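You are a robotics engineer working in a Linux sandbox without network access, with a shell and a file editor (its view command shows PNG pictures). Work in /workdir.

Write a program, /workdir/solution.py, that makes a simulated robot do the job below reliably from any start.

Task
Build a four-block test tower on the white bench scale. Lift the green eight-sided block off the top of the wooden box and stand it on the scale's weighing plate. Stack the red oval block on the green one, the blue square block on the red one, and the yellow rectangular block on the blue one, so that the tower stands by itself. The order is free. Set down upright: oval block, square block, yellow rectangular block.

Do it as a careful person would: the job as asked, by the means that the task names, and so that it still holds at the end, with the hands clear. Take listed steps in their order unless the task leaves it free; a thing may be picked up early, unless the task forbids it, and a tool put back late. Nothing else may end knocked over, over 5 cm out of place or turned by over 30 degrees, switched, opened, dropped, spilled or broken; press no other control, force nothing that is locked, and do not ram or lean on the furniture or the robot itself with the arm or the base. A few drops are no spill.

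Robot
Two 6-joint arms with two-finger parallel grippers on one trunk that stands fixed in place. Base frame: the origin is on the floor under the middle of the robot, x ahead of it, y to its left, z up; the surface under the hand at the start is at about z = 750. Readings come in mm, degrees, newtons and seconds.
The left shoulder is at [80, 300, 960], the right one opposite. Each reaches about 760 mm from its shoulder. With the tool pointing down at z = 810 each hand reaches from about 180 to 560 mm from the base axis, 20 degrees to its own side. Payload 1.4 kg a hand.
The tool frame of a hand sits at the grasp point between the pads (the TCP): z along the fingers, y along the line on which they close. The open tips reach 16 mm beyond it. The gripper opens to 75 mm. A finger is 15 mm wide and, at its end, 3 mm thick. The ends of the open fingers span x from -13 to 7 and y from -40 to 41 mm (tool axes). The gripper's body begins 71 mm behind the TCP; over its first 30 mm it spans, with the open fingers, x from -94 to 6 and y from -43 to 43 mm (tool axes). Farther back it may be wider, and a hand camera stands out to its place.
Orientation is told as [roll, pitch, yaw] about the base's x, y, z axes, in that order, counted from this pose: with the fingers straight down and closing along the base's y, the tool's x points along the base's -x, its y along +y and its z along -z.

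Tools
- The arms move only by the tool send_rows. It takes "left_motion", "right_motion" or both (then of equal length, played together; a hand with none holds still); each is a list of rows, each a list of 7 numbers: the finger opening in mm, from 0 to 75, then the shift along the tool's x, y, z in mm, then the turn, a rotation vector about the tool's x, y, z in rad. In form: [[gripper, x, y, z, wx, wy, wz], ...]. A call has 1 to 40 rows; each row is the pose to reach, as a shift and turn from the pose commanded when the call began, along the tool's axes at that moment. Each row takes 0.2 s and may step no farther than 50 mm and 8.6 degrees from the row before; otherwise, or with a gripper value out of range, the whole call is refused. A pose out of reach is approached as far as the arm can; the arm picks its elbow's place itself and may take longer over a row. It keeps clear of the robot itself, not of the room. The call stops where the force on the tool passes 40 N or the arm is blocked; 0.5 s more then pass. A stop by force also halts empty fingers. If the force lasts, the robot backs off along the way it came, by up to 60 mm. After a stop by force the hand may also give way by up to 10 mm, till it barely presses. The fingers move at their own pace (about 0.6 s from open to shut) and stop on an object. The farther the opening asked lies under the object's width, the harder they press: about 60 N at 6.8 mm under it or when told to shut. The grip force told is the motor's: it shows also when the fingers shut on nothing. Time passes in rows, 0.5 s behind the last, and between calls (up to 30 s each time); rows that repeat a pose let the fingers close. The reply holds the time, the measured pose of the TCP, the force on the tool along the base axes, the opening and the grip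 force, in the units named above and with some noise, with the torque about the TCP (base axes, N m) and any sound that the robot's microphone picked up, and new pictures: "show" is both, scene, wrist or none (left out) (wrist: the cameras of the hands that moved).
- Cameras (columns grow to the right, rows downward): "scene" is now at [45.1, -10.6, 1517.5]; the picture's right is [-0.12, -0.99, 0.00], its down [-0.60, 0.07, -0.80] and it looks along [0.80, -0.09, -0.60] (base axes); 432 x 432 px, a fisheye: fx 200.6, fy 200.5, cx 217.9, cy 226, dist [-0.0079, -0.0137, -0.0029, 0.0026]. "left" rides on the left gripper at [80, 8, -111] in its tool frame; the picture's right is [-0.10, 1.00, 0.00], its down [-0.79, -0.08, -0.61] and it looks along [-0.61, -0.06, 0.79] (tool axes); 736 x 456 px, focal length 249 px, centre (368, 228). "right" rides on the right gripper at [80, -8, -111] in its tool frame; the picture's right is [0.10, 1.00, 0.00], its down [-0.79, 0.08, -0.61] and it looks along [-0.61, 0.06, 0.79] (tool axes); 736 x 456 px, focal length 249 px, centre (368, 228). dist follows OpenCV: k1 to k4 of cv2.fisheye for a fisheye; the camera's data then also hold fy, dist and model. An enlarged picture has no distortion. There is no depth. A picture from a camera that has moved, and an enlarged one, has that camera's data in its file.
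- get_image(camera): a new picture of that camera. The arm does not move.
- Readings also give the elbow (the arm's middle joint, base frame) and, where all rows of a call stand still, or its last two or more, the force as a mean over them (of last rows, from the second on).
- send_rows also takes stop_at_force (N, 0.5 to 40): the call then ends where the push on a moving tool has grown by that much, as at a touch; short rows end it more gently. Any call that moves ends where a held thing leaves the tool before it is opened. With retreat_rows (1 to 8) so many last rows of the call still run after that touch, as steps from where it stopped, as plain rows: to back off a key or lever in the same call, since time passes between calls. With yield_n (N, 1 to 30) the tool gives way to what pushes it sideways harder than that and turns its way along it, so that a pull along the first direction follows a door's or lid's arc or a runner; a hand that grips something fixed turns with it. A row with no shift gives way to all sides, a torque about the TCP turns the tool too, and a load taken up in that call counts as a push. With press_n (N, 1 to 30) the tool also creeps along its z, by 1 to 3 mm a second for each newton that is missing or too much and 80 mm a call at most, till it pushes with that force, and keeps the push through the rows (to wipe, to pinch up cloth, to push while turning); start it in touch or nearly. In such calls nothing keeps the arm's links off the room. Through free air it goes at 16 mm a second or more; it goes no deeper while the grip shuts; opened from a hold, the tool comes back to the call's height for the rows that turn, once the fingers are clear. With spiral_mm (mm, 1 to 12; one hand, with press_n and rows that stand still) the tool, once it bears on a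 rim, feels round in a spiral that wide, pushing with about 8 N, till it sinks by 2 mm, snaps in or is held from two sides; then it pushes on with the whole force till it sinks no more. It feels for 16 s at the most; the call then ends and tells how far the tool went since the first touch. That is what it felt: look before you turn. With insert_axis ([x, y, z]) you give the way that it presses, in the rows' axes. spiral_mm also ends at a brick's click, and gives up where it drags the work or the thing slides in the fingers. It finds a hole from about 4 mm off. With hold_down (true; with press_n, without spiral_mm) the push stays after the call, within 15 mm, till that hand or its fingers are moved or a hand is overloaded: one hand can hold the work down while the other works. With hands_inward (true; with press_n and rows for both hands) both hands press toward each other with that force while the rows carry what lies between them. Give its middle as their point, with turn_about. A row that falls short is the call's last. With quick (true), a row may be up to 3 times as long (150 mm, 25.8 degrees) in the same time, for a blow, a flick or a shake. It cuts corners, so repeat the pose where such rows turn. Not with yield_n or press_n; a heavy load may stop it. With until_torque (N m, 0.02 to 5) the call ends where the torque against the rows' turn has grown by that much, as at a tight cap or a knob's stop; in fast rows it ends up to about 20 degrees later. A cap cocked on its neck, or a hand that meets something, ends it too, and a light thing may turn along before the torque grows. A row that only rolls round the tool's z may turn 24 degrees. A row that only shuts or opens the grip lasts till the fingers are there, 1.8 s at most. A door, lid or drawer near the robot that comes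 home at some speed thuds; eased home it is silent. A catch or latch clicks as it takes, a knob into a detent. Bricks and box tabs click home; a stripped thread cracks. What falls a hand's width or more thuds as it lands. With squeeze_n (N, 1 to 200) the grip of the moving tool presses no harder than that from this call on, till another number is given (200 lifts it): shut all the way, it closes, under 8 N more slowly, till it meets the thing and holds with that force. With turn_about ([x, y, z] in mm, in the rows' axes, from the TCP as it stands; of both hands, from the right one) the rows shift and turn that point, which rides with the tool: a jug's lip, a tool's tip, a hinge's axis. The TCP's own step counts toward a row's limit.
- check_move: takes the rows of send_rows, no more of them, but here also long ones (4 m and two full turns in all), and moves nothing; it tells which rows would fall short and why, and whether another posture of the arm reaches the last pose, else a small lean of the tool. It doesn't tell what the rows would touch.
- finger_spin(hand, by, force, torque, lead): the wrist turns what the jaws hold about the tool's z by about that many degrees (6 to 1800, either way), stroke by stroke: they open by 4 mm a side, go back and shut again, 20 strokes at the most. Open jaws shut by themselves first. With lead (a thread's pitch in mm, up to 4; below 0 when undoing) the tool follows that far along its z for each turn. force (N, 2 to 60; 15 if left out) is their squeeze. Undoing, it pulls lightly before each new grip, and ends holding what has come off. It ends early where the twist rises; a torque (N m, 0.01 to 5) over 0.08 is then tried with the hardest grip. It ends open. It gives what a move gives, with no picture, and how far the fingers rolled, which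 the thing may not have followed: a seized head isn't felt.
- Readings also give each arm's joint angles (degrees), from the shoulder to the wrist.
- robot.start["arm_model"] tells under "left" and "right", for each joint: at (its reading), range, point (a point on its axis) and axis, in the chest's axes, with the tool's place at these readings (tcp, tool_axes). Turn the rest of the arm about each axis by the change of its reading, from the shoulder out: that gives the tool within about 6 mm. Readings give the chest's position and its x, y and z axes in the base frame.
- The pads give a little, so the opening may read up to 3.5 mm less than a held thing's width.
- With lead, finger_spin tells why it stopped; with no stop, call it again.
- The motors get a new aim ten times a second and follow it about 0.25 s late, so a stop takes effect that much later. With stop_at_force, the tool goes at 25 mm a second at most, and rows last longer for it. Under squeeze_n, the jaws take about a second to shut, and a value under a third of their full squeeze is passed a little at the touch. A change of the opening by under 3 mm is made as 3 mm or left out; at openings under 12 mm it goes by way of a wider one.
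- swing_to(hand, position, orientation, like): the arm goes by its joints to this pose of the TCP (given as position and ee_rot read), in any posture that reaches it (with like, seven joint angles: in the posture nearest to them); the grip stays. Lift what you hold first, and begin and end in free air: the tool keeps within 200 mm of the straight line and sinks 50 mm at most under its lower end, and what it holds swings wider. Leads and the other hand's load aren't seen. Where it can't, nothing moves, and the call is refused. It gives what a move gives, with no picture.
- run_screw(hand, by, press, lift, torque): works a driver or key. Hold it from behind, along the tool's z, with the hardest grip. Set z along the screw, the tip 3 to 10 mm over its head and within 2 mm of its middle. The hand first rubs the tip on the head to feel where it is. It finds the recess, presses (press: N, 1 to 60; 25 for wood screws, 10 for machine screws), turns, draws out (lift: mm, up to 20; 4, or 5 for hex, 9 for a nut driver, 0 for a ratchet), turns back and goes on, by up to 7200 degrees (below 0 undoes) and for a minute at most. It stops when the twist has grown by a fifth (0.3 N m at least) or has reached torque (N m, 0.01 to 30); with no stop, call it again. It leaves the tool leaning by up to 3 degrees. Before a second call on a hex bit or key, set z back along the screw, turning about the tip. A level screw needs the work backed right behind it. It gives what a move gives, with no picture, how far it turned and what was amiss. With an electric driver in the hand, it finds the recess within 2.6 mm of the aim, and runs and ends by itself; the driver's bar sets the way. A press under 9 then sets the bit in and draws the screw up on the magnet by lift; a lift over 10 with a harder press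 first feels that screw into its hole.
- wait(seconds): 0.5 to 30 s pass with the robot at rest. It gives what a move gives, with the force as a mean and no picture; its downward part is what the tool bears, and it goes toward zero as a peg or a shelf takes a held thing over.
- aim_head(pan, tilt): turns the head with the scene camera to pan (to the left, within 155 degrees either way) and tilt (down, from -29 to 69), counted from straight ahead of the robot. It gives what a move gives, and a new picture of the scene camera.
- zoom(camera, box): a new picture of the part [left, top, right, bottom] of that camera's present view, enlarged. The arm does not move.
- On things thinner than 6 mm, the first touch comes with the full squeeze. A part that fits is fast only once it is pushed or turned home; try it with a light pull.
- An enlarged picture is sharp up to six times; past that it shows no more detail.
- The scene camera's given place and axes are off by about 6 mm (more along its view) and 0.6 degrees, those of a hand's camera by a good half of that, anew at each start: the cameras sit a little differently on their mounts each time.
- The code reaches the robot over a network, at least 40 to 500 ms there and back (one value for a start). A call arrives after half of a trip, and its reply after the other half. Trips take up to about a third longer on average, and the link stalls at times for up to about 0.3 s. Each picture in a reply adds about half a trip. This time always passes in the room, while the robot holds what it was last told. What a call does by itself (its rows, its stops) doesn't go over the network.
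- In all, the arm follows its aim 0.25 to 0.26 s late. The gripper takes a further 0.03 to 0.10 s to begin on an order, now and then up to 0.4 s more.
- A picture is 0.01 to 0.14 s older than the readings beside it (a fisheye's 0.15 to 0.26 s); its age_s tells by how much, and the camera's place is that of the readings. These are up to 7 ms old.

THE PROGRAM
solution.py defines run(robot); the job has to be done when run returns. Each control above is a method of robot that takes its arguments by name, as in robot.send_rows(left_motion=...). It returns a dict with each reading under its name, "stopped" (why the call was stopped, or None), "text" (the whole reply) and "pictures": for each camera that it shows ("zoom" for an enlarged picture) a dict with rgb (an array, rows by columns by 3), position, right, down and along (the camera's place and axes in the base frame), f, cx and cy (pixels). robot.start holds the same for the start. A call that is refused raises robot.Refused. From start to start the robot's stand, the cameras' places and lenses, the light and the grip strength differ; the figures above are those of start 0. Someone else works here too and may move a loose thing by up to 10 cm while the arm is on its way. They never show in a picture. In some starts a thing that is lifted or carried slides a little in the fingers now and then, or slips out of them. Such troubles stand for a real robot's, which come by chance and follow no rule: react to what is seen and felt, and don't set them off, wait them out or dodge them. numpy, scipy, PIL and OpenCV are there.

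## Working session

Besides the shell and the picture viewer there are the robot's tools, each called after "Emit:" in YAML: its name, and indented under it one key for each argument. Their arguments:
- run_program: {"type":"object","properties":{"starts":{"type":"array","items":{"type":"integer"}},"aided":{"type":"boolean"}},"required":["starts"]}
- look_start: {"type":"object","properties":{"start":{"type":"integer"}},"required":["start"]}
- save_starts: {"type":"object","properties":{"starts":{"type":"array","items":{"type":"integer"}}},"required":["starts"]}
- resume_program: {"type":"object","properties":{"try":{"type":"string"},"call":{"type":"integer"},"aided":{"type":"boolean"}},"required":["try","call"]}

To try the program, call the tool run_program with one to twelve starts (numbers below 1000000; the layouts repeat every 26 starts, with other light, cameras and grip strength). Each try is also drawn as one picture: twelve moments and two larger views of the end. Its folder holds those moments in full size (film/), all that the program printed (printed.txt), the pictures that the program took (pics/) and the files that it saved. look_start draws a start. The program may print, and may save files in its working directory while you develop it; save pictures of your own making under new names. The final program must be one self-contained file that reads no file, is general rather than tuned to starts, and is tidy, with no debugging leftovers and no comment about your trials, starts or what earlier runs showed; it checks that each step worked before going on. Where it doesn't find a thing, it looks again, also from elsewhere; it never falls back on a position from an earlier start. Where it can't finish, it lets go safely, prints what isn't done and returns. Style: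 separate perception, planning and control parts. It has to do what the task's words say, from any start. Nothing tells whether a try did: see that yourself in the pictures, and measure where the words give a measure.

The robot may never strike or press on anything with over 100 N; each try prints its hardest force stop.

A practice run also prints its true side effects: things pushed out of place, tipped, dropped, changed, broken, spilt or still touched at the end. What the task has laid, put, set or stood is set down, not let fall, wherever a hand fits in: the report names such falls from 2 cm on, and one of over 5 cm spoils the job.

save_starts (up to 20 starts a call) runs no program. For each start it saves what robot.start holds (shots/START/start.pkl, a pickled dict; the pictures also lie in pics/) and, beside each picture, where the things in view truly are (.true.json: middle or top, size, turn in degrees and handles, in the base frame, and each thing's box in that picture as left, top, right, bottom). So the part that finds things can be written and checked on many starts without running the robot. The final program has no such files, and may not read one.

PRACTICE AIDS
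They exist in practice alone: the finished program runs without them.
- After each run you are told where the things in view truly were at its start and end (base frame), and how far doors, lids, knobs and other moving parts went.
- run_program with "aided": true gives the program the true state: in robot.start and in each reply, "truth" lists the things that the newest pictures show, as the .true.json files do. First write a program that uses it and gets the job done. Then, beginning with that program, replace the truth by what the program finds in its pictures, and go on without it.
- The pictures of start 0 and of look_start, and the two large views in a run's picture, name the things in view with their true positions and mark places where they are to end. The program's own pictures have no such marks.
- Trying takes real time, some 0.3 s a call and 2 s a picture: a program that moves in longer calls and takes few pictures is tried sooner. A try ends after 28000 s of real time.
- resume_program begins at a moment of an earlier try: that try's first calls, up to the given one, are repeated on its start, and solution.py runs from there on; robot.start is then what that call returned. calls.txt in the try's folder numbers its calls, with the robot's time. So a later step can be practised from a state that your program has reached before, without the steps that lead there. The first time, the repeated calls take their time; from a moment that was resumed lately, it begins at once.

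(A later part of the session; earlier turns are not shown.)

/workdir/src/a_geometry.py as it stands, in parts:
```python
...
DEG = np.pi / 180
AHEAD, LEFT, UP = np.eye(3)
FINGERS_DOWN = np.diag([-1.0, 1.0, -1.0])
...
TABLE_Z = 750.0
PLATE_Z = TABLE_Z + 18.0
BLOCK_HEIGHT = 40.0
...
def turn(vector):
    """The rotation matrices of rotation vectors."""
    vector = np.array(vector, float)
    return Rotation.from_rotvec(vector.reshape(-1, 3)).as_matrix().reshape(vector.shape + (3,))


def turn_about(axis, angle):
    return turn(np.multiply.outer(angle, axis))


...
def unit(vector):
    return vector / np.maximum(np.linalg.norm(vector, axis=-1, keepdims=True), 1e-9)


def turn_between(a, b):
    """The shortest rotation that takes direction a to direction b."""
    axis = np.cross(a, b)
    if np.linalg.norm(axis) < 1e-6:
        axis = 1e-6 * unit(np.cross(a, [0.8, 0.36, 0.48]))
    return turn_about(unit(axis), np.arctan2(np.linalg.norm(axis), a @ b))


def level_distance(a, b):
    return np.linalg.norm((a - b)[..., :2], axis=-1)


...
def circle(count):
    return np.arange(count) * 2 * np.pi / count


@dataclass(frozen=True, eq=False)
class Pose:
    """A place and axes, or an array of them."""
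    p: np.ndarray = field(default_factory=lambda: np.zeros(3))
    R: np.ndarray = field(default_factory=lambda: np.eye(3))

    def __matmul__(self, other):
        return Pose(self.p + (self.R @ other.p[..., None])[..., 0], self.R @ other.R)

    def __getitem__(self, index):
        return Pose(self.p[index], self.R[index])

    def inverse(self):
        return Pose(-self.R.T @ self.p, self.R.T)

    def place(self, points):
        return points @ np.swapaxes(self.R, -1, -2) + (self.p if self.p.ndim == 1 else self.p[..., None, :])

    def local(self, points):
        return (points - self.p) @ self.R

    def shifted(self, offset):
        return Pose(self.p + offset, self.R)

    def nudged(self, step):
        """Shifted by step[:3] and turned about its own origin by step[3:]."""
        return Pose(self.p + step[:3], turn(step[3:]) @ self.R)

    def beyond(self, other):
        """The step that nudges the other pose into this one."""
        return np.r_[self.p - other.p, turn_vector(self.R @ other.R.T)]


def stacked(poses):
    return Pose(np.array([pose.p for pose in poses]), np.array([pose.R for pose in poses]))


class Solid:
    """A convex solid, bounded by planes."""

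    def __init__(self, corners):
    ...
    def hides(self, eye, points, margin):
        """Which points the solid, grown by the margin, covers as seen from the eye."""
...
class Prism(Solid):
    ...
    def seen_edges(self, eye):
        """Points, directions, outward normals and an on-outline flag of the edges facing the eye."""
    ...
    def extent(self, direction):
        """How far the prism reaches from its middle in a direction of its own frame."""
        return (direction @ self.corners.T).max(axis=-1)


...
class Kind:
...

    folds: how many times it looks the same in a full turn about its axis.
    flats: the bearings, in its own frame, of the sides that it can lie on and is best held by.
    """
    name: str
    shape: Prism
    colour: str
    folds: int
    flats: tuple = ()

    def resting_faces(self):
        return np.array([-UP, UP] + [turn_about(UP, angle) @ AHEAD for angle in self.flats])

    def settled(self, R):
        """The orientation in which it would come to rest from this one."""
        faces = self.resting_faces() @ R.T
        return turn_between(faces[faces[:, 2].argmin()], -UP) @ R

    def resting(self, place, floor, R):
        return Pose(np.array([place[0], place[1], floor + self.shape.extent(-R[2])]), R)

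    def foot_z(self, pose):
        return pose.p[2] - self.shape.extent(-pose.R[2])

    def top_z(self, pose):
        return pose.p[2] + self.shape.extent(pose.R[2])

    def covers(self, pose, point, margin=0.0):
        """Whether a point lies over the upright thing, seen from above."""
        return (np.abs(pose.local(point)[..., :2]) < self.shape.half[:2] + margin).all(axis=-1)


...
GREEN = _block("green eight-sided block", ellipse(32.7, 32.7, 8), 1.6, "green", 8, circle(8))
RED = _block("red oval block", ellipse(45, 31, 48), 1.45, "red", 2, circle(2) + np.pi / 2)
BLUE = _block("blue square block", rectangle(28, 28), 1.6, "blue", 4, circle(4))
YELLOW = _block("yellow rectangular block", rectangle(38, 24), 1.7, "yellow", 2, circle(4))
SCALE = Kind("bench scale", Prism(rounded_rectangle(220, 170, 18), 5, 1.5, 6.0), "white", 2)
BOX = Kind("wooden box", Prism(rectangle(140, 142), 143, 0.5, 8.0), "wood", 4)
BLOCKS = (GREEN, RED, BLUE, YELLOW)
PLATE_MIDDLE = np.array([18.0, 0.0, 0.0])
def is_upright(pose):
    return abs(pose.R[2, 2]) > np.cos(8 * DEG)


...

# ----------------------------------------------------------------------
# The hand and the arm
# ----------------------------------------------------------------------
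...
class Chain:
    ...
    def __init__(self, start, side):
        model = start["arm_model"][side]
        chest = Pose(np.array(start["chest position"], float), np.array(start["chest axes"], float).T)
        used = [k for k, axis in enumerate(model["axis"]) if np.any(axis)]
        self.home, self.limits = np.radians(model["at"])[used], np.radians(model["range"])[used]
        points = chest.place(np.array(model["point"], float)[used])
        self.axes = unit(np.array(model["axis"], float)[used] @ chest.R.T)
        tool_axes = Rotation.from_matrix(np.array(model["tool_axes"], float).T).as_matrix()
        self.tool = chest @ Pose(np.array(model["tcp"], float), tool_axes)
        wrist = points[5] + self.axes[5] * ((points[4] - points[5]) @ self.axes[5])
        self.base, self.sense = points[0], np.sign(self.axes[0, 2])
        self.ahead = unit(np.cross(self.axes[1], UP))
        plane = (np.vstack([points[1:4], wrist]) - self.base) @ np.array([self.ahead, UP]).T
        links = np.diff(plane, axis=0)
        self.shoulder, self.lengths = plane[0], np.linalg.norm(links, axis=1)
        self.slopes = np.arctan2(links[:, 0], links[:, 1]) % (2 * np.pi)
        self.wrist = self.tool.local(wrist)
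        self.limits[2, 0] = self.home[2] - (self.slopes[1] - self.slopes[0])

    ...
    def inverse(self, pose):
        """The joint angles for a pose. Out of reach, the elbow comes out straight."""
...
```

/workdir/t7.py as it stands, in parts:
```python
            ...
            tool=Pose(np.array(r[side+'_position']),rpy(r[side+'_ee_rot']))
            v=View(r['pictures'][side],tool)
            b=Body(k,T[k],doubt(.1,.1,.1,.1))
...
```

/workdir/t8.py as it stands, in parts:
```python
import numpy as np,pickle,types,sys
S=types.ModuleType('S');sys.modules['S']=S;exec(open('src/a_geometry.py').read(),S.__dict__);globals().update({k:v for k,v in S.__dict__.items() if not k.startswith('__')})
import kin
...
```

View /workdir/pics/m.png

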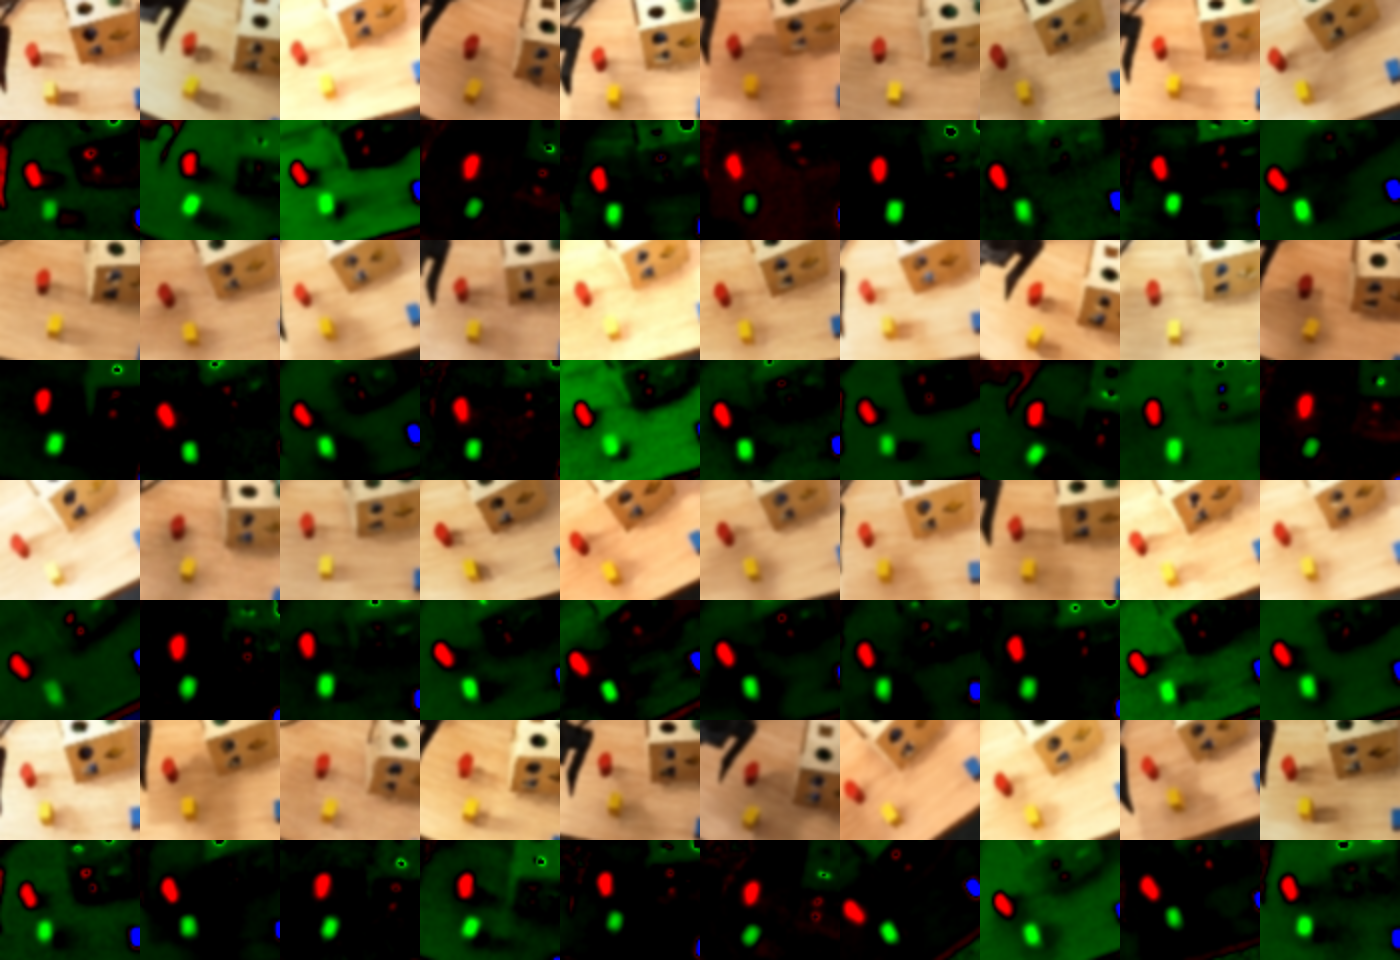

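```bash
cd /workdir && python - <<'E'
s=open('src/a_geometry.py').read()
a=s.index('@dataclass\nclass Scene:'); b=s.index('# ----------------------------------------------------------------------\n# The hand and the arm')
s=s[:a]+'''@dataclass
class Scene:
    """What is known of the bench. The scale's x axis points away from the robot."""
    scale: Pose = None
    box: Pose = None
    blocks: dict = field(default_factory=dict)
    bare_spots: np.ndarray = None
    front_edge: float = 0.0

    def things(self, without=None):
        known = [(SCALE, self.scale), (BOX, self.box), *self.blocks.items()]
        return [(kind, pose) for kind, pose in known if pose is not None and kind is not without]

    def block_on(self, kind):
        """The block that rests on this one, if any."""
        pose = self.blocks[kind]
        return next((other for other, above in self.blocks.items()
                     if abs(other.foot_z(above) - kind.top_z(pose)) < 3
                     and level_distance(above.p, pose.p) < 25), None)

    def tower(self):
        """The blocks that stand as they should, from the plate up."""
        built = []
        for kind in BLOCKS:
            pose, seat = self.blocks.get(kind), self.seat(len(built))
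            if pose is None or not is_upright(pose) or abs(kind.foot_z(pose) - seat[2]) > 3:
                break
            allowed = (6.0 if built else 35.0) + (5.0 if self.block_on(kind) else 0.0)
            if level_distance(pose.p, seat) > allowed:
                break
            built.append(kind)
        return built

    def seat(self, level):
        """The point on which the block of this level is to stand."""
        below = self.blocks[BLOCKS[level - 1]].p if level else self.scale.place(PLATE_MIDDLE)
        return np.array([below[0], below[1], PLATE_Z + level * BLOCK_HEIGHT])


'''+s[b:]
s=s.replace('''    flats: tuple = ()

''','''    flats: tuple = ()

    @property
    def bulk(self):
        """How much more coarsely than a block it is looked at."""
        return 1.0 if self.flats else 3.5

    def attitudes(self):
        """Its different ways to rest: upright first, then on each sort of side."""
        sides = self.flats[:len(self.flats) // self.folds]
        return [np.eye(3)] + [turn_between(turn_about(UP, angle) @ AHEAD, -UP) for angle in sides]

''',1)
open('src/a_geometry.py','w').write(s)
E
cat > src/b_perception.py <<'E'


# ======================================================================
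# Perception
# ======================================================================

CONVINCING = 0.55
MAP_BORDER = 90
FINGERTIP_MARKS = np.array([[5.1, -39.2, 15.6], [5.1, 39.8, 15.6]])


def colour_score(rgb, colour):
    """How well each pixel has the colour, from 0 to 1."""
    r, g, b = np.moveaxis(rgb, -1, 0)
    top = rgb.max(axis=-1) + 20.0
    if colour == "red":
        score = ((r - g) - 1.2 * np.abs(g - b)) / top / 0.45
    elif colour == "green":
        score = np.minimum((g - r) / 0.35, (g - b) / 0.12) / top
    elif colour == "blue":
        score = np.minimum((b - r) / 0.35, (b - g) / 0.2) / top
    elif colour == "yellow":
        score = np.minimum((2 * g - r - b) / 0.45, (r - 0.85 * g) / 0.1) / top
    elif colour == "white":
        score = np.minimum(1.3 - 3.5 * (top - 20 - rgb.min(axis=-1)) / top, (top - 90) / 50)
    else:
        score = np.minimum((r - b) / top / 0.12, (r - 50) / 50)
    return np.clip(score, 0, 1).astype(np.float32)


def sample(image, pixels):
    """The image read between its pixels; pixels has the shape (m, n, 2)."""
    return cv2.remap(image, pixels.astype(np.float32), None, cv2.INTER_LINEAR,
                     borderMode=cv2.BORDER_REPLICATE)


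def camera_of(picture):
    axes = np.array([picture["right"], picture["down"], picture["along"]], float).T
    return Pose(np.array(picture["position"], float), Rotation.from_matrix(axes).as_matrix())


class View:
    """A picture with the pose of its camera."""

    def __init__(self, picture, camera):
        self.rgb = cv2.GaussianBlur(np.asarray(picture["rgb"], np.float32), (0, 0), 0.9)
        self.camera = camera
        self.focal = np.array([picture["f"], picture.get("fy", picture["f"])], float)
        self.centre = np.array([picture["cx"], picture["cy"]], float) - 0.5
        self.fisheye = picture["dist"] if picture.get("model") == "fisheye" else None
        self.size = np.array(self.rgb.shape[1::-1])
        self._scores, self._maps = {}, {}

    def score(self, colour):
        if colour not in self._scores:
            self._scores[colour] = colour_score(self.rgb, colour)
        return self._scores[colour]

    def coarse_maps(self, colour, grain):
        """Shrunken maps of the edge strength in eight directions, and last of the colour."""
        def shrink(image):
            return cv2.resize(image, None, fx=1 / grain, fy=1 / grain, interpolation=cv2.INTER_AREA)
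        if (colour, grain) not in self._maps:
            rgb = shrink(self.rgb)
            level = 8 * (rgb.max(axis=-1, keepdims=True) + 40)
            dx, dy = (cv2.Sobel(rgb, cv2.CV_32F, *order) / level for order in ((1, 0), (0, 1)))
            whole = np.sqrt((dx ** 2 + dy ** 2).sum(axis=-1))
            parts = [np.linalg.norm(dx * np.cos(angle) + dy * np.sin(angle), axis=-1)
                     for angle in np.float32(circle(8) / 2)]
            maps = [cv2.GaussianBlur((part / (whole + 1e-4)) ** 4 * whole / (whole + 0.04), (0, 0), 0.8)
                    for part in parts] + [shrink(self.score(colour))]
            self._maps[colour, grain] = np.array([np.pad(layer, MAP_BORDER) for layer in maps])
        return self._maps[colour, grain]

    def project(self, points):
        local = self.camera.local(points)
        flat = local[..., :2] / np.maximum(local[..., 2:], 1.0)
        if self.fisheye is not None:
            radius = np.maximum(np.linalg.norm(flat, axis=-1, keepdims=True), 1e-9)
            angle = np.arctan(radius)
            bend = 1 + sum(k * angle ** (2 * n + 2) for n, k in enumerate(self.fisheye))
            flat = flat * angle * bend / radius
        return flat * self.focal + self.centre

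    def at_depth(self, pixel, depth):
        return self.camera.place(np.r_[(pixel - self.centre) / self.focal, 1.0] * depth)

    def at_height(self, point, z):
        """The point moved along its line of sight to a height."""
        sight = unit(point - self.camera.p)
        return self.camera.p + sight * (z - self.camera.p[2]) / min(sight[2], -0.05)

    def holds(self, pixels, border=4):
        return ((pixels > border) & (pixels < self.size - 1 - border)).all(axis=-1)

    def pixels_per_mm(self, points):
        return self.focal[0] / np.maximum(self.camera.local(points)[..., 2], 1.0)


class Eye:
    """One of the robot's cameras where it is now; blinds are the solids that hang in its view."""

    def __init__(self, robot, name, any_picture, camera, blinds=()):
        self.robot, self.name, self.blinds = robot, name, list(blinds)
        self.frame = View(any_picture, camera)

    def wide(self):
        return View(self.robot.get_image(camera=self.name)["pictures"][self.name], self.frame.camera)

    def close_up(self, point, radius):
        """An enlarged picture that shows at least this radius around the point."""
        size = self.frame.size
        half = np.clip(radius * self.frame.pixels_per_mm(point) / size[1], 1 / 12, 0.45) * size
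        middle = np.clip(self.frame.project(point), half, size - half)
        box = [int(round(edge)) for edge in np.r_[middle - half, middle + half]]
        return View(self.robot.zoom(camera=self.name, box=box)["pictures"]["zoom"], self.frame.camera)


def calibrated_mount(picture, hand):
    """A hand camera's pose in the tool's frame, corrected by where it sees the open fingertips."""
    view = View(picture, hand.inverse() @ camera_of(picture))
    rows, gaps = [], []
    for mark in FINGERTIP_MARKS:
        pixel = view.project(mark)
        left, top = pixel.astype(int) - 22
        patch = view.rgb[top:top + 44, left:left + 44].max(axis=-1)
        dark = patch < np.mean(np.percentile(patch, [5, 80]))
        count, labels, stats, _ = cv2.connectedComponentsWithStats(dark.astype(np.uint8))
        if count < 2:
            return view.camera
        ys, xs = np.nonzero(labels == 1 + stats[1:, cv2.CC_STAT_AREA].argmax())
        gaps.append([left + xs[ys < ys.min() + 2].mean(), top + ys.min()] - pixel)
        rows.append((pixel - view.project(mark + np.eye(3))).T)
    rows, gaps = np.concatenate(rows), np.concatenate(gaps)
    shift = np.linalg.solve(rows.T @ rows + 0.2 * np.eye(3), rows.T @ gaps)
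    plausible = np.abs(rows @ shift - gaps).max() < 2.5 and np.linalg.norm(shift) < 9
    return view.camera.shifted(shift) if plausible else view.camera


# ----------------------------------------------------------------------
# Fitting a thing's edges to a picture
# ----------------------------------------------------------------------

@dataclass
class Edges:
    """The unhidden edge samples of a thing in a view, and their share of all that face it."""
    points: np.ndarray
    pixels: np.ndarray
    normals: np.ndarray
    outline: np.ndarray
    share: float


@dataclass
class Sighting:
    """A thing's pose, and how well the picture bears it out, from 0 to 1."""
    pose: Pose
    quality: float


def firmness(shifts, turns_degrees, axes=np.eye(3)):
    """The stiffness that holds a fit near its guess, from the doubts along and about some axes."""
    both = np.kron(np.eye(2), axes)
    return both @ np.diag(np.r_[shifts, np.radians(turns_degrees)] ** -2.0) @ both.T


def trace_edges(view, kind, pose, screens):
    """Screens are the (solid, pose) pairs that may hide a part of the thing."""
    eye = view.camera.p
    points, ways, sides, outline = kind.shape.seen_edges(pose.local(eye))
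    points = pose.place(points)
    pixels = view.project(points)
    normals = unit(view.project(points + 0.1 * ways @ pose.R.T) - pixels)[:, ::-1] * [1, -1]
    outward = view.project(points + 0.1 * sides @ pose.R.T) - pixels
    normals *= np.where((normals * outward).sum(axis=1, keepdims=True) < 0, -1, 1)
    keep = view.holds(pixels) & (view.camera.local(points)[:, 2] > 15)
    lifted = points + 3.0 * unit(eye - points)
    for solid, where in screens:
        keep &= ~solid.hides(where.local(eye), where.local(lifted), 0.8)
    return Edges(points[keep], pixels[keep], normals[keep], outline[keep], float(keep.mean()))


def find_edges(view, edges, colour, reach):
    """For each sample: how far along its normal (pixels) an edge lies, and how clear that is."""
    offsets = np.arange(-np.ceil(reach) - 2, np.ceil(reach) + 2.5)
    across = edges.normals[:, None, :]
    spots = [edges.pixels[:, None, :] + offsets[:, None] * across + slide * across[..., ::-1] * [1, -1]
             for slide in (-2.0, 0.0, 2.0)]
    rgb, own = (np.mean([sample(image, spot) for spot in spots], axis=0)
                for image in (view.rgb, view.score(colour)))
    contrast = np.linalg.norm(rgb[:, 2:] - rgb[:, :-2], axis=-1) / (rgb[:, 1:-1].max(axis=-1) + 40)
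    strength = np.maximum(contrast + 0.25 * (own[:, :-2] - own[:, 2:]) * edges.outline[:, None], 0)
    inner, offsets = strength[:, 1:-1], offsets[2:-2]
    peaks = (inner >= strength[:, :-2]) & (inner > strength[:, 2:])
    merit = np.sqrt(inner) * peaks * np.exp(-0.5 * (offsets / reach) ** 2)
    rows, best = np.arange(len(merit)), merit.argmax(axis=1)
    left, top, right = (strength[rows, best + k] for k in range(3))
    fraction = np.clip(0.5 * (right - left) / np.maximum(2 * top - left - right, 1e-6), -0.5, 0.5)
    return offsets[best] + fraction, np.clip(top / 0.08 - 0.2, 0, 1) * (merit.max(axis=1) > 0)


def fit(view, kind, pose, guess, stiffness, screens):
    """Moves a thing from the pose onto the picture's edges, held lightly to the guess."""
    for reach in kind.bulk * np.array([3.0, 2.5, 2.0, 1.2, 0.8, 0.6]):
        edges = trace_edges(view, kind, pose, screens)
        if edges.outline.sum() < 8:
            return Sighting(pose, 0.0)
        zoom = view.pixels_per_mm(edges.points)
        pixels = np.clip(reach * np.median(zoom), 2.0, 25.0)
        gaps, clarity = find_edges(view, edges, kind.colour, pixels)
        flat = (edges.pixels - view.centre) / view.focal
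        pull = np.c_[edges.normals, -(edges.normals * flat).sum(axis=1)] * zoom[:, None] @ view.camera.R.T
        slopes = np.c_[pull, np.cross(edges.points - pose.p, pull)]
        weights = clarity * np.where(edges.outline, 1.0, 0.4) / ((0.7 * zoom) ** 2 + 1.2 ** 2)
        step = np.zeros(6)
        for _ in range(5):
            weighted = slopes.T * (weights / (1 + ((gaps - slopes @ step) / (0.35 * pixels)) ** 2))
            step = np.linalg.solve(weighted @ slopes + stiffness,
                                   weighted @ gaps - stiffness @ pose.beyond(guess))
        pose = pose.nudged(step)
    support = np.mean(clarity * (np.abs(gaps) < np.maximum(1.2, 0.5 * kind.bulk * zoom)))
    inside = edges.pixels - 3 * kind.bulk * zoom[:, None] * edges.normals
    tint = sample(view.score(kind.colour), inside[None, edges.outline]).mean()
    return Sighting(pose, float(support * min(1, tint / 0.25) * min(1, edges.share / 0.25)))


def match_outline(view, kind, pose, reach, sizes, screens):
    """Slides a thing's picture over the view, within reach (mm) and at several sizes.

    Gives the best score and the pose that goes with it.
    """
    edges = trace_edges(view, kind, pose, screens)
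    if edges.outline.sum() < 8:
        return Sighting(pose, -1.0)
    zoom, middle = view.pixels_per_mm(pose.p), view.project(pose.p)
    grain = max(1.0, round(1.6 * zoom * kind.bulk) / 2)
    span = int(np.clip(reach * zoom / grain, 1, 70))
    maps = view.coarse_maps(kind.colour, grain)
    thin = slice(None, None, max(1, len(edges.points) // 90))
    pixels, normals, outline = edges.pixels[thin], edges.normals[thin], edges.outline[thin]
    ways = np.round(np.arctan2(normals[:, 1], normals[:, 0]) / np.pi * 8).astype(int) % 8

    def mean_patch(layers, spots):
        corners = np.clip(np.round(spots).astype(int) + MAP_BORDER - span, 0,
                          np.array(maps.shape[:0:-1]) - 2 * span - 1)
        return sum(maps[layer, y:y + 2 * span + 1, x:x + 2 * span + 1]
                   for layer, (x, y) in zip(layers, corners)) / max(1, len(spots))

    matches = []
    for size in sizes:
        spots = (middle + (pixels - middle) * size + 0.5) / grain - 0.5
        rim, out, tints = spots[outline], 3 * normals[outline], np.full(outline.sum(), -1)
        total = mean_patch(ways, spots) + 0.7 * (mean_patch(tints, rim - out) - mean_patch(tints, rim + out))
        shift = np.array(np.unravel_index(total.argmax(), total.shape)[::-1]) - span
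        place = view.at_depth(middle + shift * grain, view.focal[0] / zoom / size)
        matches.append(Sighting(Pose(place, pose.R), float(total.max())))
    return best_of(matches)


def best_of(sightings):
    return max(sightings, key=lambda sighting: sighting.quality, default=Sighting(None, 0.0))


def search(view, kind, guesses, reach, stiffness, screens=(), sizes=(1.0,)):
    """The best sighting of a thing within reach of any of the guessed poses."""
    matches = [(match_outline(view, kind, guess, reach, sizes, screens), guess) for guess in guesses]
    matches.sort(key=lambda pair: -pair[0].quality)
    return best_of(fit(view, kind, match.pose, guess, stiffness, screens) for match, guess in matches[:3])


# ----------------------------------------------------------------------
# Surveying the bench
# ----------------------------------------------------------------------

SURVEY_FIRMNESS = firmness([60, 60, 8], [2, 2, 20])


def all_yaws(kind, attitude):
    period = 2 * np.pi / (kind.folds if attitude[2, 2] > 0.5 else 2)
    return turn_about(UP, np.arange(0, period - DEG, 15 * DEG)) @ attitude


def put_to_rest(view, kind, pose, floor):
    """The seen pose, moved along the line of sight until it rests on the floor."""
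    R = kind.settled(pose.R)
    return Pose(view.at_height(pose.p, floor + kind.shape.extent(-R[2])), R)


def screens_over(things, floor):
    return [(kind.shape, pose) for kind, pose in things if kind.top_z(pose) > floor + 5]


def find_furnishing(view, kind, last_seen, screens):
    """The pose of the scale or the box: near where it was last seen, or anywhere on the bench."""
    floor = PLATE_Z - 2 * kind.shape.half[2] if kind is SCALE else TABLE_Z
    seen = search(view, kind, [last_seen] if last_seen else [], 20, SURVEY_FIRMNESS, screens)
    if seen.quality < 1.2 * CONVINCING:
        guesses = [kind.resting((x, y), floor, R) for x in range(400, 900, 100) for y in range(-600, 700, 100)
                   for R in all_yaws(kind, np.eye(3))]
        guesses = [guess for guess in guesses if view.holds(view.project(guess.p), 50)]
        seen = best_of([seen, search(view, kind, guesses, 55, SURVEY_FIRMNESS, screens)])
    if seen.quality < CONVINCING:
        return None
    pose = put_to_rest(view, kind, seen.pose, floor)
    return pose if pose.R[0, 0] > 0 else Pose(pose.p, turn_about(UP, np.pi) @ pose.R)


def colour_peaks(view, kind):
    """Points whose lines of sight meet a block-sized patch of the block's colour, clearest first."""
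    middle = view.at_height(view.at_depth(view.size / 2, 100), TABLE_Z)
    size = 30 * view.pixels_per_mm(middle)
    score = view.score(kind.colour)
    merit = cv2.GaussianBlur(score, (0, 0), 0.3 * size) - cv2.GaussianBlur(score, (0, 0), 1.2 * size)
    peaks = (merit >= cv2.dilate(merit, np.ones((int(2 * size) | 1,) * 2))) & (merit > 0.06)
    pixels = np.argwhere(peaks)[np.argsort(-merit[peaks])[:4], ::-1]
    return [view.at_depth(pixel, 100) for pixel in pixels]


def find_tower(eye, overview, scene):
    """The poses of the blocks that stand on the scale one on another in their order."""
    for height in range(len(BLOCKS), 0, -1):
        for peak in colour_peaks(overview, BLOCKS[height - 1])[:2]:
            place = overview.at_height(peak, PLATE_Z + (height - 0.5) * BLOCK_HEIGHT)
            if height == 1 or not SCALE.covers(scene.scale, place):
                continue
            view, found = eye.close_up(place - UP * height * BLOCK_HEIGHT / 2, 130), {}
            for level, kind in reversed(list(enumerate(BLOCKS[:height]))):
                floor = PLATE_Z + level * BLOCK_HEIGHT
                guesses = [kind.resting(place, floor, R) for R in all_yaws(kind, np.eye(3))]
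                seen = search(view, kind, guesses, 15, SURVEY_FIRMNESS,
                              eye.blinds + screens_over(found.items(), floor))
                if seen.quality < CONVINCING:
                    break
                found[kind] = put_to_rest(view, kind, seen.pose, floor)
                place = found[kind].p
            else:
                return found
    return {}


def find_block(eye, overview, kind, scene):
    """The pose of a block that stands or lies on the table or on any known thing."""
    things = scene.things(without=kind)
    for peak in colour_peaks(overview, kind):
        floors = [other.top_z(pose) for other, pose in things
                  if other.covers(pose, overview.at_height(peak, other.top_z(pose) + 17))]
        on_table = overview.at_height(peak, TABLE_Z + 17)
        if not any(other.covers(pose, on_table) for other, pose in things):
            floors.append(TABLE_Z)
        view, sightings = eye.close_up(on_table, 90), []
        for floor in floors:
            for attitude in kind.attitudes():
                place = view.at_height(peak, floor + kind.shape.extent(-attitude[2]))
                guesses = [Pose(place, R) for R in all_yaws(kind, attitude)]
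                seen = search(view, kind, guesses, 20, SURVEY_FIRMNESS,
                              eye.blinds + screens_over(things, floor))
                sightings.append(Sighting(put_to_rest(view, kind, seen.pose, floor),
                                          seen.quality - (0.0 if is_upright(seen.pose) else 0.05)))
        seen = best_of(sightings)
        if seen.quality > CONVINCING:
            return seen.pose
    return None


def map_bare_table(view, scene, without):
    """Spots with bare table all round, nearest the robot first, and the x of the table's front edge."""
    cell = 5
    x, y = np.meshgrid(np.arange(200, 700, cell), np.arange(-400, 400, cell), indexing="ij")
    points = np.dstack([x, y, np.full(x.shape, TABLE_Z)])
    pixels = view.project(points)
    red = sample(view.rgb, pixels)[..., 0]
    bare = view.holds(pixels) & (sample(view.score("wood"), pixels) > 0.5) & (red > 0.45 * np.median(red))
    front_edge = np.median(x[bare.argmax(axis=0), 0])
    for kind, pose in scene.things(without):
        hidden = kind.shape.hides(pose.local(view.camera.p), pose.local(points.reshape(-1, 3)), 3.0)
        bare &= ~hidden.reshape(bare.shape)
    room = cell * cv2.distanceTransform(np.pad(bare, 1).astype(np.uint8), cv2.DIST_L2, 5)[1:-1, 1:-1]
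    spots = points[::4, ::5][room[::4, ::5] >= 50]
    return spots[np.argsort(np.hypot(spots[:, 0], spots[:, 1]))], front_edge
E
cat > dv.py <<'E'
import glob,pickle,sys,time,json,types
_src=''.join(open(f).read() for f in sorted(glob.glob('/workdir/src/[a-y]_*.py')))
S=types.ModuleType('S');sys.modules['S']=S
open('/tmp/SRC.py','w').write(_src)
exec(compile(_src,'/tmp/SRC.py','exec'),S.__dict__)
globals().update({k:v for k,v in S.__dict__.items() if not k.startswith('__')})
np.set_printoptions(suppress=True,linewidth=220,precision=2)
NAMES={'octagon block':GREEN,'oval block':RED,'square block':BLUE,'rectangle block':YELLOW,'bench scale':SCALE,'shape sorter box':BOX}
def rpy(a): return Rotation.from_euler('xyz',a,degrees=True).as_matrix()@FINGERS_DOWN
def true_pose(t):
    R=turn_about(UP,(t["yaw"]+90)*DEG)
    if t['tilt']>45: R=R@turn([0,np.pi/2,0])
    return Pose(np.array(t['centre'],float)+(UP*6.5 if t['name']=='bench scale' else 0),R)
def truths(s):
    th={}
    for c in ['scene','left','right']:
        for t in json.load(open(f'/workdir/shots/{s%26}/pics/000_{c}.true.json'))['things']:
            if t['name'] in NAMES: th[NAMES[t['name']]]=true_pose(t)
    return th
def draw(view,things,k=1,screens=(),im=None):
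    if im is None: im=cv2.resize(view.rgb.astype(np.uint8),None,fx=k,fy=k,interpolation=cv2.INTER_CUBIC)[:,:,::-1].copy()
    for kind,pose in things:
        e=trace_edges(view,kind,pose,screens)
        for p,o in zip(e.pixels,e.outline):
            cv2.circle(im,tuple(int(round(x)) for x in ((p+.5)*k-.5)),1,(255,0,255) if o else (255,255,0),-1)
    return im
def tile(ims,cols,out):
    h=max(i.shape[0] for i in ims);w=max(i.shape[1] for i in ims)
    M=np.zeros((((len(ims)+cols-1)//cols)*h,cols*w,3),np.uint8)
    for k,i in enumerate(ims): M[(k//cols)*h:(k//cols)*h+i.shape[0],(k%cols)*w:(k%cols)*w+i.shape[1]]=i
    cv2.imwrite(out,M)
def yaw(p): return np.degrees(np.arctan2(p.R[1,0],p.R[0,0])) if abs(p.R[2,2])>.7 else np.degrees(np.arctan2(p.R[1,2],p.R[0,2]))
E
cat > t9.py <<'E'
from dv import *
import S
_s=S.search
def srch(view,kind,*a,**k):
    r=_s(view,kind,*a,**k);Q.append(round(r.quality,2));return r
S.search=srch
class FE:
    blinds=[]
    def __init__(s,views): s.views=views
    def close_up(s,p,r): return min(s.views,key=lambda v:np.linalg.norm(v.project(p)-v.size/2))
ims=[]
for s in [0,1,2,3,5,6]:
    l=pickle.load(open(f'runs/004_start{s}/log.pkl','rb'));T=truths(s)
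    pic=lambda e:e[4]['pictures']['zoom']
    ov=[View(pic(e),camera_of(pic(e))) for e in l if e[0]=='over'][0]
    eye=FE([View(pic(e),camera_of(pic(e))) for e in l if e[0].startswith('sz')])
    sc=Scene();t=time.time();Q=[]
    sc.box=find_furnishing(ov,BOX,None,[]);sc.scale=find_furnishing(ov,SCALE,None,[])
    print(s,'furn %.1fs'%(time.time()-t),Q,[(p.p-T[k].p,round(yaw(p)-yaw(T[k]),1)) for k,p in sc.things()])
    t=time.time()
    for k in BLOCKS:
        Q=[];p=find_block(eye,ov,k,sc)
        if p: sc.blocks[k]=p
        print('   ',k.colour,len(colour_peaks(ov,k)),Q,None if p is None else (p.p-T[k].p,round(yaw(p),1),is_upright(p)))
    sp,fe=map_bare_table(ov,sc,None);print('   %.1fs'%(time.time()-t),len(sp),fe)
    im=draw(ov,sc.things())
    for u in ov.project(sp): cv2.circle(im,tuple(int(x) for x in u),2,(0,0,0),-1)
    ims.append(im)
tile(ims,3,'pics/m.png')
sh=[]
for s in range(40):
    st=pickle.load(open(f'shots/{s}/start.pkl','rb'))
    for side in ('left','right'):
        h=Pose(np.array(st[side+'_position']),rpy(st[side+'_ee_rot']));p=st['pictures'][side]
        sh.append(calibrated_mount(p,h).p-(h.inverse()@camera_of(p)).p)
sh=np.array(sh);print('fallback',np.nonzero(~sh.any(1))[0],sh.mean(0),sh.std(0),np.abs(sh).max(0))
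E
python t9.py
```

```text
0 furn 1.2s [0.0, 0.97, 0.0, 0.94] [(array([-11.85,   0.56,   0.  ]), np.float64(0.5)), (array([-5.29, -1.72,  0.5 ]), np.float64(0.1))]
    green 2 [0.94, 0.6, 0.0, 0.0] (array([-5.74, -0.22,  0.  ]), np.float64(2.1), np.True_)
    red 4 [0.88, 0.43] (array([-5.45, -3.44,  0.  ]), np.float64(6.1), np.True_)
    blue 2 [0.88, 0.99] (array([-3.92, -0.98,  0.  ]), np.float64(0.7), np.False_)
    yellow 4 [0.95, 0.95, 0.44] (array([-4.06, -2.15,  0.  ]), np.float64(0.2), np.True_)
   0.9s 55 365.0
1 furn 1.1s [0.0, 0.34, 0.0, 0.89] [(array([5.96, 2.11, 0.  ]), np.float64(-0.2))]
    green 4 [0.41, 0.39, 0.35, 0.41, 0.0, 0.0, 0.0, 0.0] None
    red 3 [0.91, 0.5] (array([8.86, 2.4 , 0.  ]), np.float64(5.8), np.True_)
    blue 2 [0.76, 0.99] (array([7.41, 1.82, 0.  ]), np.float64(0.6), np.False_)
    yellow 4 [0.95, 0.98, 0.43] (array([7.81, 2.31, 0.  ]), np.float64(0.2), np.True_)
   0.9s 36 325.0
2 furn 1.0s [0.0, 0.81, 0.0, 0.94] [(array([ 4.85, 11.45,  0.  ]), np.float64(-0.3)), (array([9.22, 4.58, 0.5 ]), np.float64(-2.4))]
    green 4 [0.84, 0.52, 0.0, 0.0] (array([6.25, 7.14, 0.  ]), np.float64(-1.6), np.True_)
    red 4 [0.83, 0.45] (array([9.42, 7.58, 0.  ]), np.float64(3.7), np.True_)
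    blue 3 [0.74, 0.86] (array([7.75, 8.64, 0.  ]), np.float64(-1.8), np.False_)
    yellow 4 [0.89, 0.84, 0.58] (array([9.56, 7.86, 0.  ]), np.float64(0.4), np.True_)
   0.9s 54 325.0
3 furn 1.3s [0.0, 0.93, 0.0, 0.93] [(array([-2.61, -3.05,  0.  ]), np.float64(-0.3)), (array([-0.65, -2.3 ,  0.5 ]), np.float64(0.0))]
    green 4 [0.81, 0.65, 0.0, 0.0] (array([-0.54, -1.13,  0.  ]), np.float64(-0.7), np.True_)
    red 4 [0.93, 0.4] (array([-1.87, -1.84, -0.  ]), np.float64(3.9), np.True_)
    blue 3 [0.76, 0.88] (array([-2.28, -1.94,  0.  ]), np.float64(-0.8), np.False_)
    yellow 4 [0.82, 0.83, 0.4] (array([-1.83, -1.14,  0.  ]), np.float64(-0.1), np.True_)
   0.7s 63 315.0
5 furn 0.9s [0.0, 0.95, 0.0, 0.9] [(array([11.61, -0.67,  0.  ]), np.float64(0.1)), (array([14.41,  0.84,  0.5 ]), np.float64(-0.2))]
    green 4 [0.89, 0.56, 0.0, 0.0] (array([13.64,  0.65,  0.  ]), np.float64(2.9), np.True_)
    red 4 [0.9, 0.42] (array([12.83,  1.79,  0.  ]), np.float64(5.0), np.True_)
    blue 2 [0.75, 0.9] (array([11.38,  0.26,  0.  ]), np.float64(0.1), np.False_)
    yellow 4 [0.88, 0.89, 0.46] (array([11.84,  1.51,  0.  ]), np.float64(0.4), np.True_)
   0.7s 63 330.0
6 furn 0.8s [0.0, 0.82, 0.0, 0.95] [(array([ 5.07, -7.68,  0.  ]), np.float64(0.4)), (array([ 4.98, -6.66,  0.5 ]), np.float64(-1.9))]
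    green 4 [0.85, 0.56, 0.0, 0.0] (array([ 4.74, -3.07,  0.  ]), np.float64(-1.3), np.True_)
    red 4 [0.87, 0.41] (array([-1.  , -2.57,  0.  ]), np.float64(4.1), np.True_)
    blue 2 [0.77, 0.82] (array([ 0.96, -7.06,  0.  ]), np.float64(-1.1), np.False_)
    yellow 4 [0.9, 0.89, 0.56] (array([-1.23, -3.99,  0.  ]), np.float64(0.6), np.True_)
   0.7s 69 320.0
fallback [ 3 11 25 27 33 35 59 63 79] [-0.1   0.04  0.17] [2.24 1.83 2.2 ] [7.36 4.4  6.13]
```

View /workdir/pics/m.png

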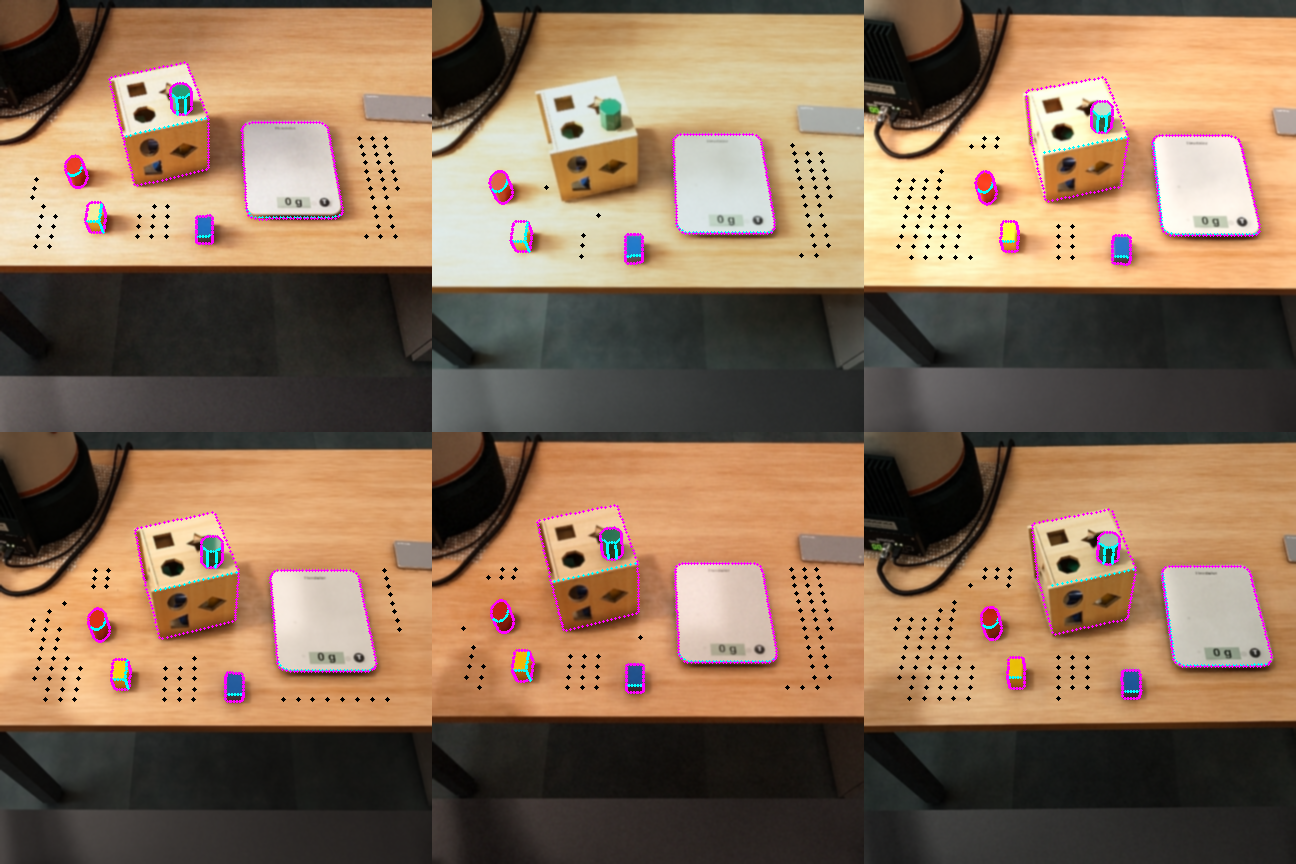

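```bash
cd /workdir && python - <<'E'
from dv import *
ims=[]
for i in [3,11,25,27,33,35,59,63,79,1]:
    st=pickle.load(open(f'shots/{i//2}/start.pkl','rb'))
    ims.append(cv2.resize(st['pictures']['right']['rgb'][170:250,270:470,::-1],None,fx=1.5,fy=1.5))
tile(ims,5,'pics/m2.png')
E
```

```text
(no output)
```

View /workdir/pics/m2.png

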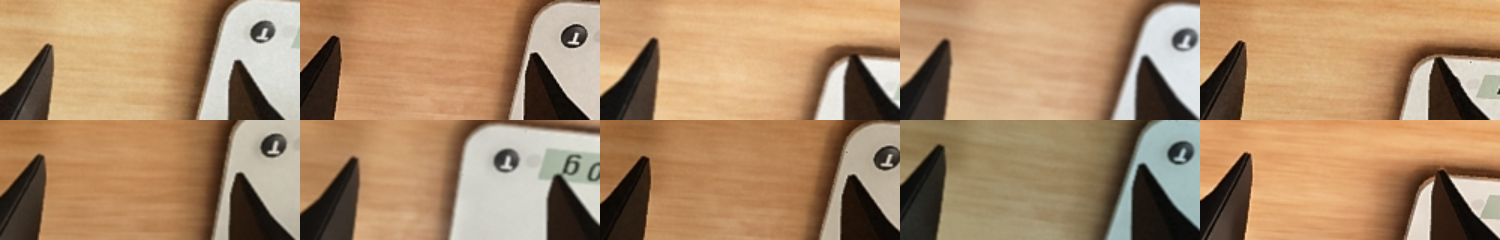

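```bash
cd /workdir && python - <<'E'
s=open('src/b_perception.py').read()
s=s.replace('''        score = np.minimum((r - b) / top / 0.12, (r - 50) / 50)
''','''        score = np.ones_like(r)
''')
s=s.replace('''    """How well each pixel has the colour, from 0 to 1."""''','''    """How well each pixel has the colour, from 0 to 1. Wood may have any colour."""''')
s=s.replace("dark = patch < np.mean(np.percentile(patch, [5, 80]))","dark = patch < np.percentile(patch, [5, 80]) @ [0.6, 0.4]")
s=s.replace("np.abs(rows @ shift - gaps).max() < 2.5","np.abs(rows @ shift - gaps).max() < 3")
s=s.replace('''    support = np.mean(clarity * (np.abs(gaps) < np.maximum(1.2, 0.5 * kind.bulk * zoom)))
''','''    found = clarity / (1 + (gaps / np.maximum(1.2, 0.6 * kind.bulk * zoom)) ** 4)
    support = np.average(found, weights=np.where(edges.outline, 1.0, 2.0 / len(kind.flats or "a") ** 0))
''')
s=s.replace('''2.0 / len(kind.flats or "a") ** 0''','2.0')
s=s.replace('''    red = sample(view.rgb, pixels)[..., 0]
    bare = view.holds(pixels) & (sample(view.score("wood"), pixels) > 0.5) & (red > 0.45 * np.median(red))
    front_edge = np.median(x[bare.argmax(axis=0), 0])
''','''    rgb = sample(view.rgb, pixels)
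    light = rgb[..., 0] > 0.45 * np.median(rgb[..., 0])
    front_edge = np.median(x[light.argmax(axis=0), 0])
    roughness = np.linalg.norm(np.gradient(rgb, axis=(0, 1)), axis=(0, 3)) / (rgb.max(axis=-1) + 40)
    bare = view.holds(pixels) & light & (roughness < 0.13)
''')
open('src/b_perception.py','w').write(s)
E
sed -i 's/print(.   ., *k.colour/print("   ",k.colour/; s/round(yaw(p),1),is_upright(p)/int(yaw(p)),int(is_upright(p))/; s/round(yaw(p)-yaw(T\[k\]),1)/int(yaw(p)-yaw(T[k]))/' t9.py; python t9.py; cat > t10.py <<'E'
from dv import *
K={'oval':RED,'rectangle':YELLOW,'square':BLUE,'octagon':GREEN}
ims=[]
for s in [0,1,2,3,5,6]:
    l=pickle.load(open(f'runs/004_start{s}/log.pkl','rb'));T=truths(s)
    for e in l:
        if e[0][2:] in K and e[0][:2]=='z ':
            k=K[e[0][2:]];p=e[4]['pictures']['zoom'];v=View(p,camera_of(p))
            r=search(v,k,[T[k]],35,firmness([30,30,25],[4,4,15]),sizes=(.88,.94,1,1.06,1.12))
            print(s,k.colour,'%.2f'%r.quality,r.pose.beyond(T[k])/[1,1,1,DEG,DEG,DEG])
            if k in(RED,) or s==0:
                u=v.project(r.pose.p).astype(int);ims.append(draw(v,[(k,r.pose)],1.5)[max(0,int(u[1]*1.5)-200):int(u[1]*1.5)+200,int(u[0]*1.5)-150:int(u[0]*1.5)+150])
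tile(ims,5,'pics/m2.png')
E
python t10.py
```

```text
0 furn 1.0s [0.0, 0.9, 0.0, 0.85] [(array([-11.85,   0.56,   0.  ]), 0), (array([-5.49, -1.74,  0.5 ]), 0)]
    green 2 [0.85, 0.45, 0.0, 0.0] (array([-5.75, -0.24,  0.  ]), 46, 1)
    red 4 [0.81, 0.42] (array([-5.44, -3.44,  0.  ]), 6, 1)
    blue 2 [0.72, 0.99] (array([-3.92, -0.98,  0.  ]), 0, 0)
    yellow 4 [0.9, 0.86, 0.52] (array([-4.06, -2.15,  0.  ]), 0, 1)
   0.9s 37 365.0
1 furn 1.0s [0.0, 0.94, 0.0, 0.88] [(array([5.96, 2.1 , 0.  ]), 0), (array([9.23, 1.56, 0.5 ]), 0)]
    green 4 [0.8, 0.4, 0.0, 0.0] (array([8.44, 1.6 , 0.  ]), 46, 1)
    red 3 [0.88, 0.48] (array([8.86, 2.4 , 0.  ]), 5, 1)
    blue 2 [0.66, 0.99] (array([7.41, 1.82, 0.  ]), 0, 0)
    yellow 4 [0.91, 0.94, 0.43] (array([7.81, 2.31, 0.  ]), 0, 1)
   0.7s 37 325.0
2 furn 1.0s [0.0, 0.92, 0.0, 0.9] [(array([ 4.85, 11.45,  0.  ]), 0), (array([8.16, 7.11, 0.5 ]), 0)]
    green 4 [0.77, 0.39, 0.0, 0.0] (array([6.25, 7.19, 0.  ]), -1, 1)
    red 4 [0.85, 0.42] (array([9.42, 7.58, 0.  ]), 3, 1)
    blue 3 [0.57, 0.86] (array([7.75, 8.64, 0.  ]), -1, 0)
    yellow 4 [0.88, 0.83, 0.55] (array([9.56, 7.86, 0.  ]), 0, 1)
   0.8s 48 325.0
3 furn 1.2s [0.0, 0.93, 0.0, 0.88] [(array([-2.61, -3.05,  0.  ]), 0), (array([-0.52, -2.3 ,  0.5 ]), 0)]
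    green 4 [0.78, 0.55, 0.0, 0.0] (array([-0.54, -1.13,  0.  ]), 0, 1)
    red 4 [0.88, 0.42] (array([-1.87, -1.85,  0.  ]), 4, 1)
    blue 3 [0.66, 0.87] (array([-2.28, -1.94,  0.  ]), 0, 0)
    yellow 4 [0.79, 0.76, 0.39] (array([-1.83, -1.14,  0.  ]), 0, 1)
   1.0s 38 315.0
5 furn 1.3s [0.0, 0.94, 0.0, 0.87] [(array([11.61, -0.67,  0.  ]), 0), (array([14.55,  0.87,  0.5 ]), 0)]
    green 4 [0.74, 0.41, 0.0, 0.0] (array([13.64,  0.65,  0.  ]), 2, 1)
    red 4 [0.87, 0.45] (array([12.83,  1.79,  0.  ]), 4, 1)
    blue 2 [0.66, 0.9] (array([11.38,  0.26,  0.  ]), -179, 0)
    yellow 4 [0.84, 0.83, 0.47] (array([11.87,  1.52,  0.  ]), 0, 1)
   0.8s 48 330.0
6 furn 0.9s [0.0, 0.94, 0.0, 0.9] [(array([ 5.07, -7.67,  0.  ]), 0), (array([ 3.74, -3.55,  0.5 ]), 0)]
    green 4 [0.78, 0.4, 0.0, 0.0] (array([ 4.73, -3.04,  0.  ]), 0, 1)
    red 4 [0.88, 0.41] (array([-1.01, -2.57,  0.  ]), 3, 1)
    blue 2 [0.63, 0.83] (array([ 0.96, -7.06,  0.  ]), -1, 0)
    yellow 4 [0.89, 0.89, 0.52] (array([-1.23, -3.99,  0.  ]), 0, 1)
   0.7s 48 317.5
fallback [27 33 35] [0.08 0.06 0.34] [2.42 1.96 2.3 ] [7.28 4.38 7.11]
0 red 0.91 [ 1.14  1.93 -3.09 -0.28  1.31 -1.74]
0 yellow 0.90 [ 2.04  0.39 -7.79 -0.43  1.03 -1.97]
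0 blue 1.00 [ 5.87  2.44  0.95  0.38 -0.63 -1.05]
0 green 0.95 [ 5.45  3.22  2.31  1.51 -0.08 -3.99]
1 red 0.88 [-6.8   3.11 -7.63  2.13  4.19 -2.03]
1 yellow 0.92 [-5.29  7.15 -8.08  2.85  3.76 -1.6 ]
1 blue 1.00 [13.82 -1.04  2.64 -0.53 -0.85 -0.26]
1 green 0.93 [10.58  4.39  3.19  0.61 -0.14 -3.98]
2 red 0.88 [-4.68  3.89 -2.01 -0.87  3.84  2.18]
2 yellow 0.99 [-4.57  6.28  0.01 -0.22  2.8   2.93]
2 blue 1.00 [ 0.59 -6.96 -0.04 -2.33  0.33 -1.26]
2 green 0.93 [ 0.05 -7.32 -7.57 -0.16  1.23 -4.91]
3 red 0.96 [ 0.29 -3.01  4.33 -0.3   0.62  1.09]
3 yellow 0.99 [ 0.05 -3.47  4.01 -0.25 -0.45  1.38]
3 blue 0.92 [ 5.39 23.06  8.84  5.88 -4.11 -0.17]
3 green 0.92 [ 2.56 14.06 19.43  3.85 -4.87 -2.79]
5 red 0.95 [ 2.42 -0.87  4.68 -0.36 -1.84  1.03]
5 yellow 0.99 [ 1.13 -3.85  2.89 -0.63 -2.75  0.78]
5 blue 0.99 [ 0.07  8.33  7.96  0.54 -1.46 -0.56]
5 green 0.87 [ 5.76  3.09 14.78  2.51 -2.52 -2.92]
6 red 0.93 [-2.96  5.23 -9.25 -1.27  4.42  2.96]
6 yellow 0.93 [ -0.92   9.44 -11.48  -0.2    4.97   4.4 ]
6 blue 1.00 [ 3.9  11.05  6.38  3.81 -1.49 -1.88]
6 green 0.90 [ 2.83  4.86 15.92  4.69 -2.07 -3.37]
```

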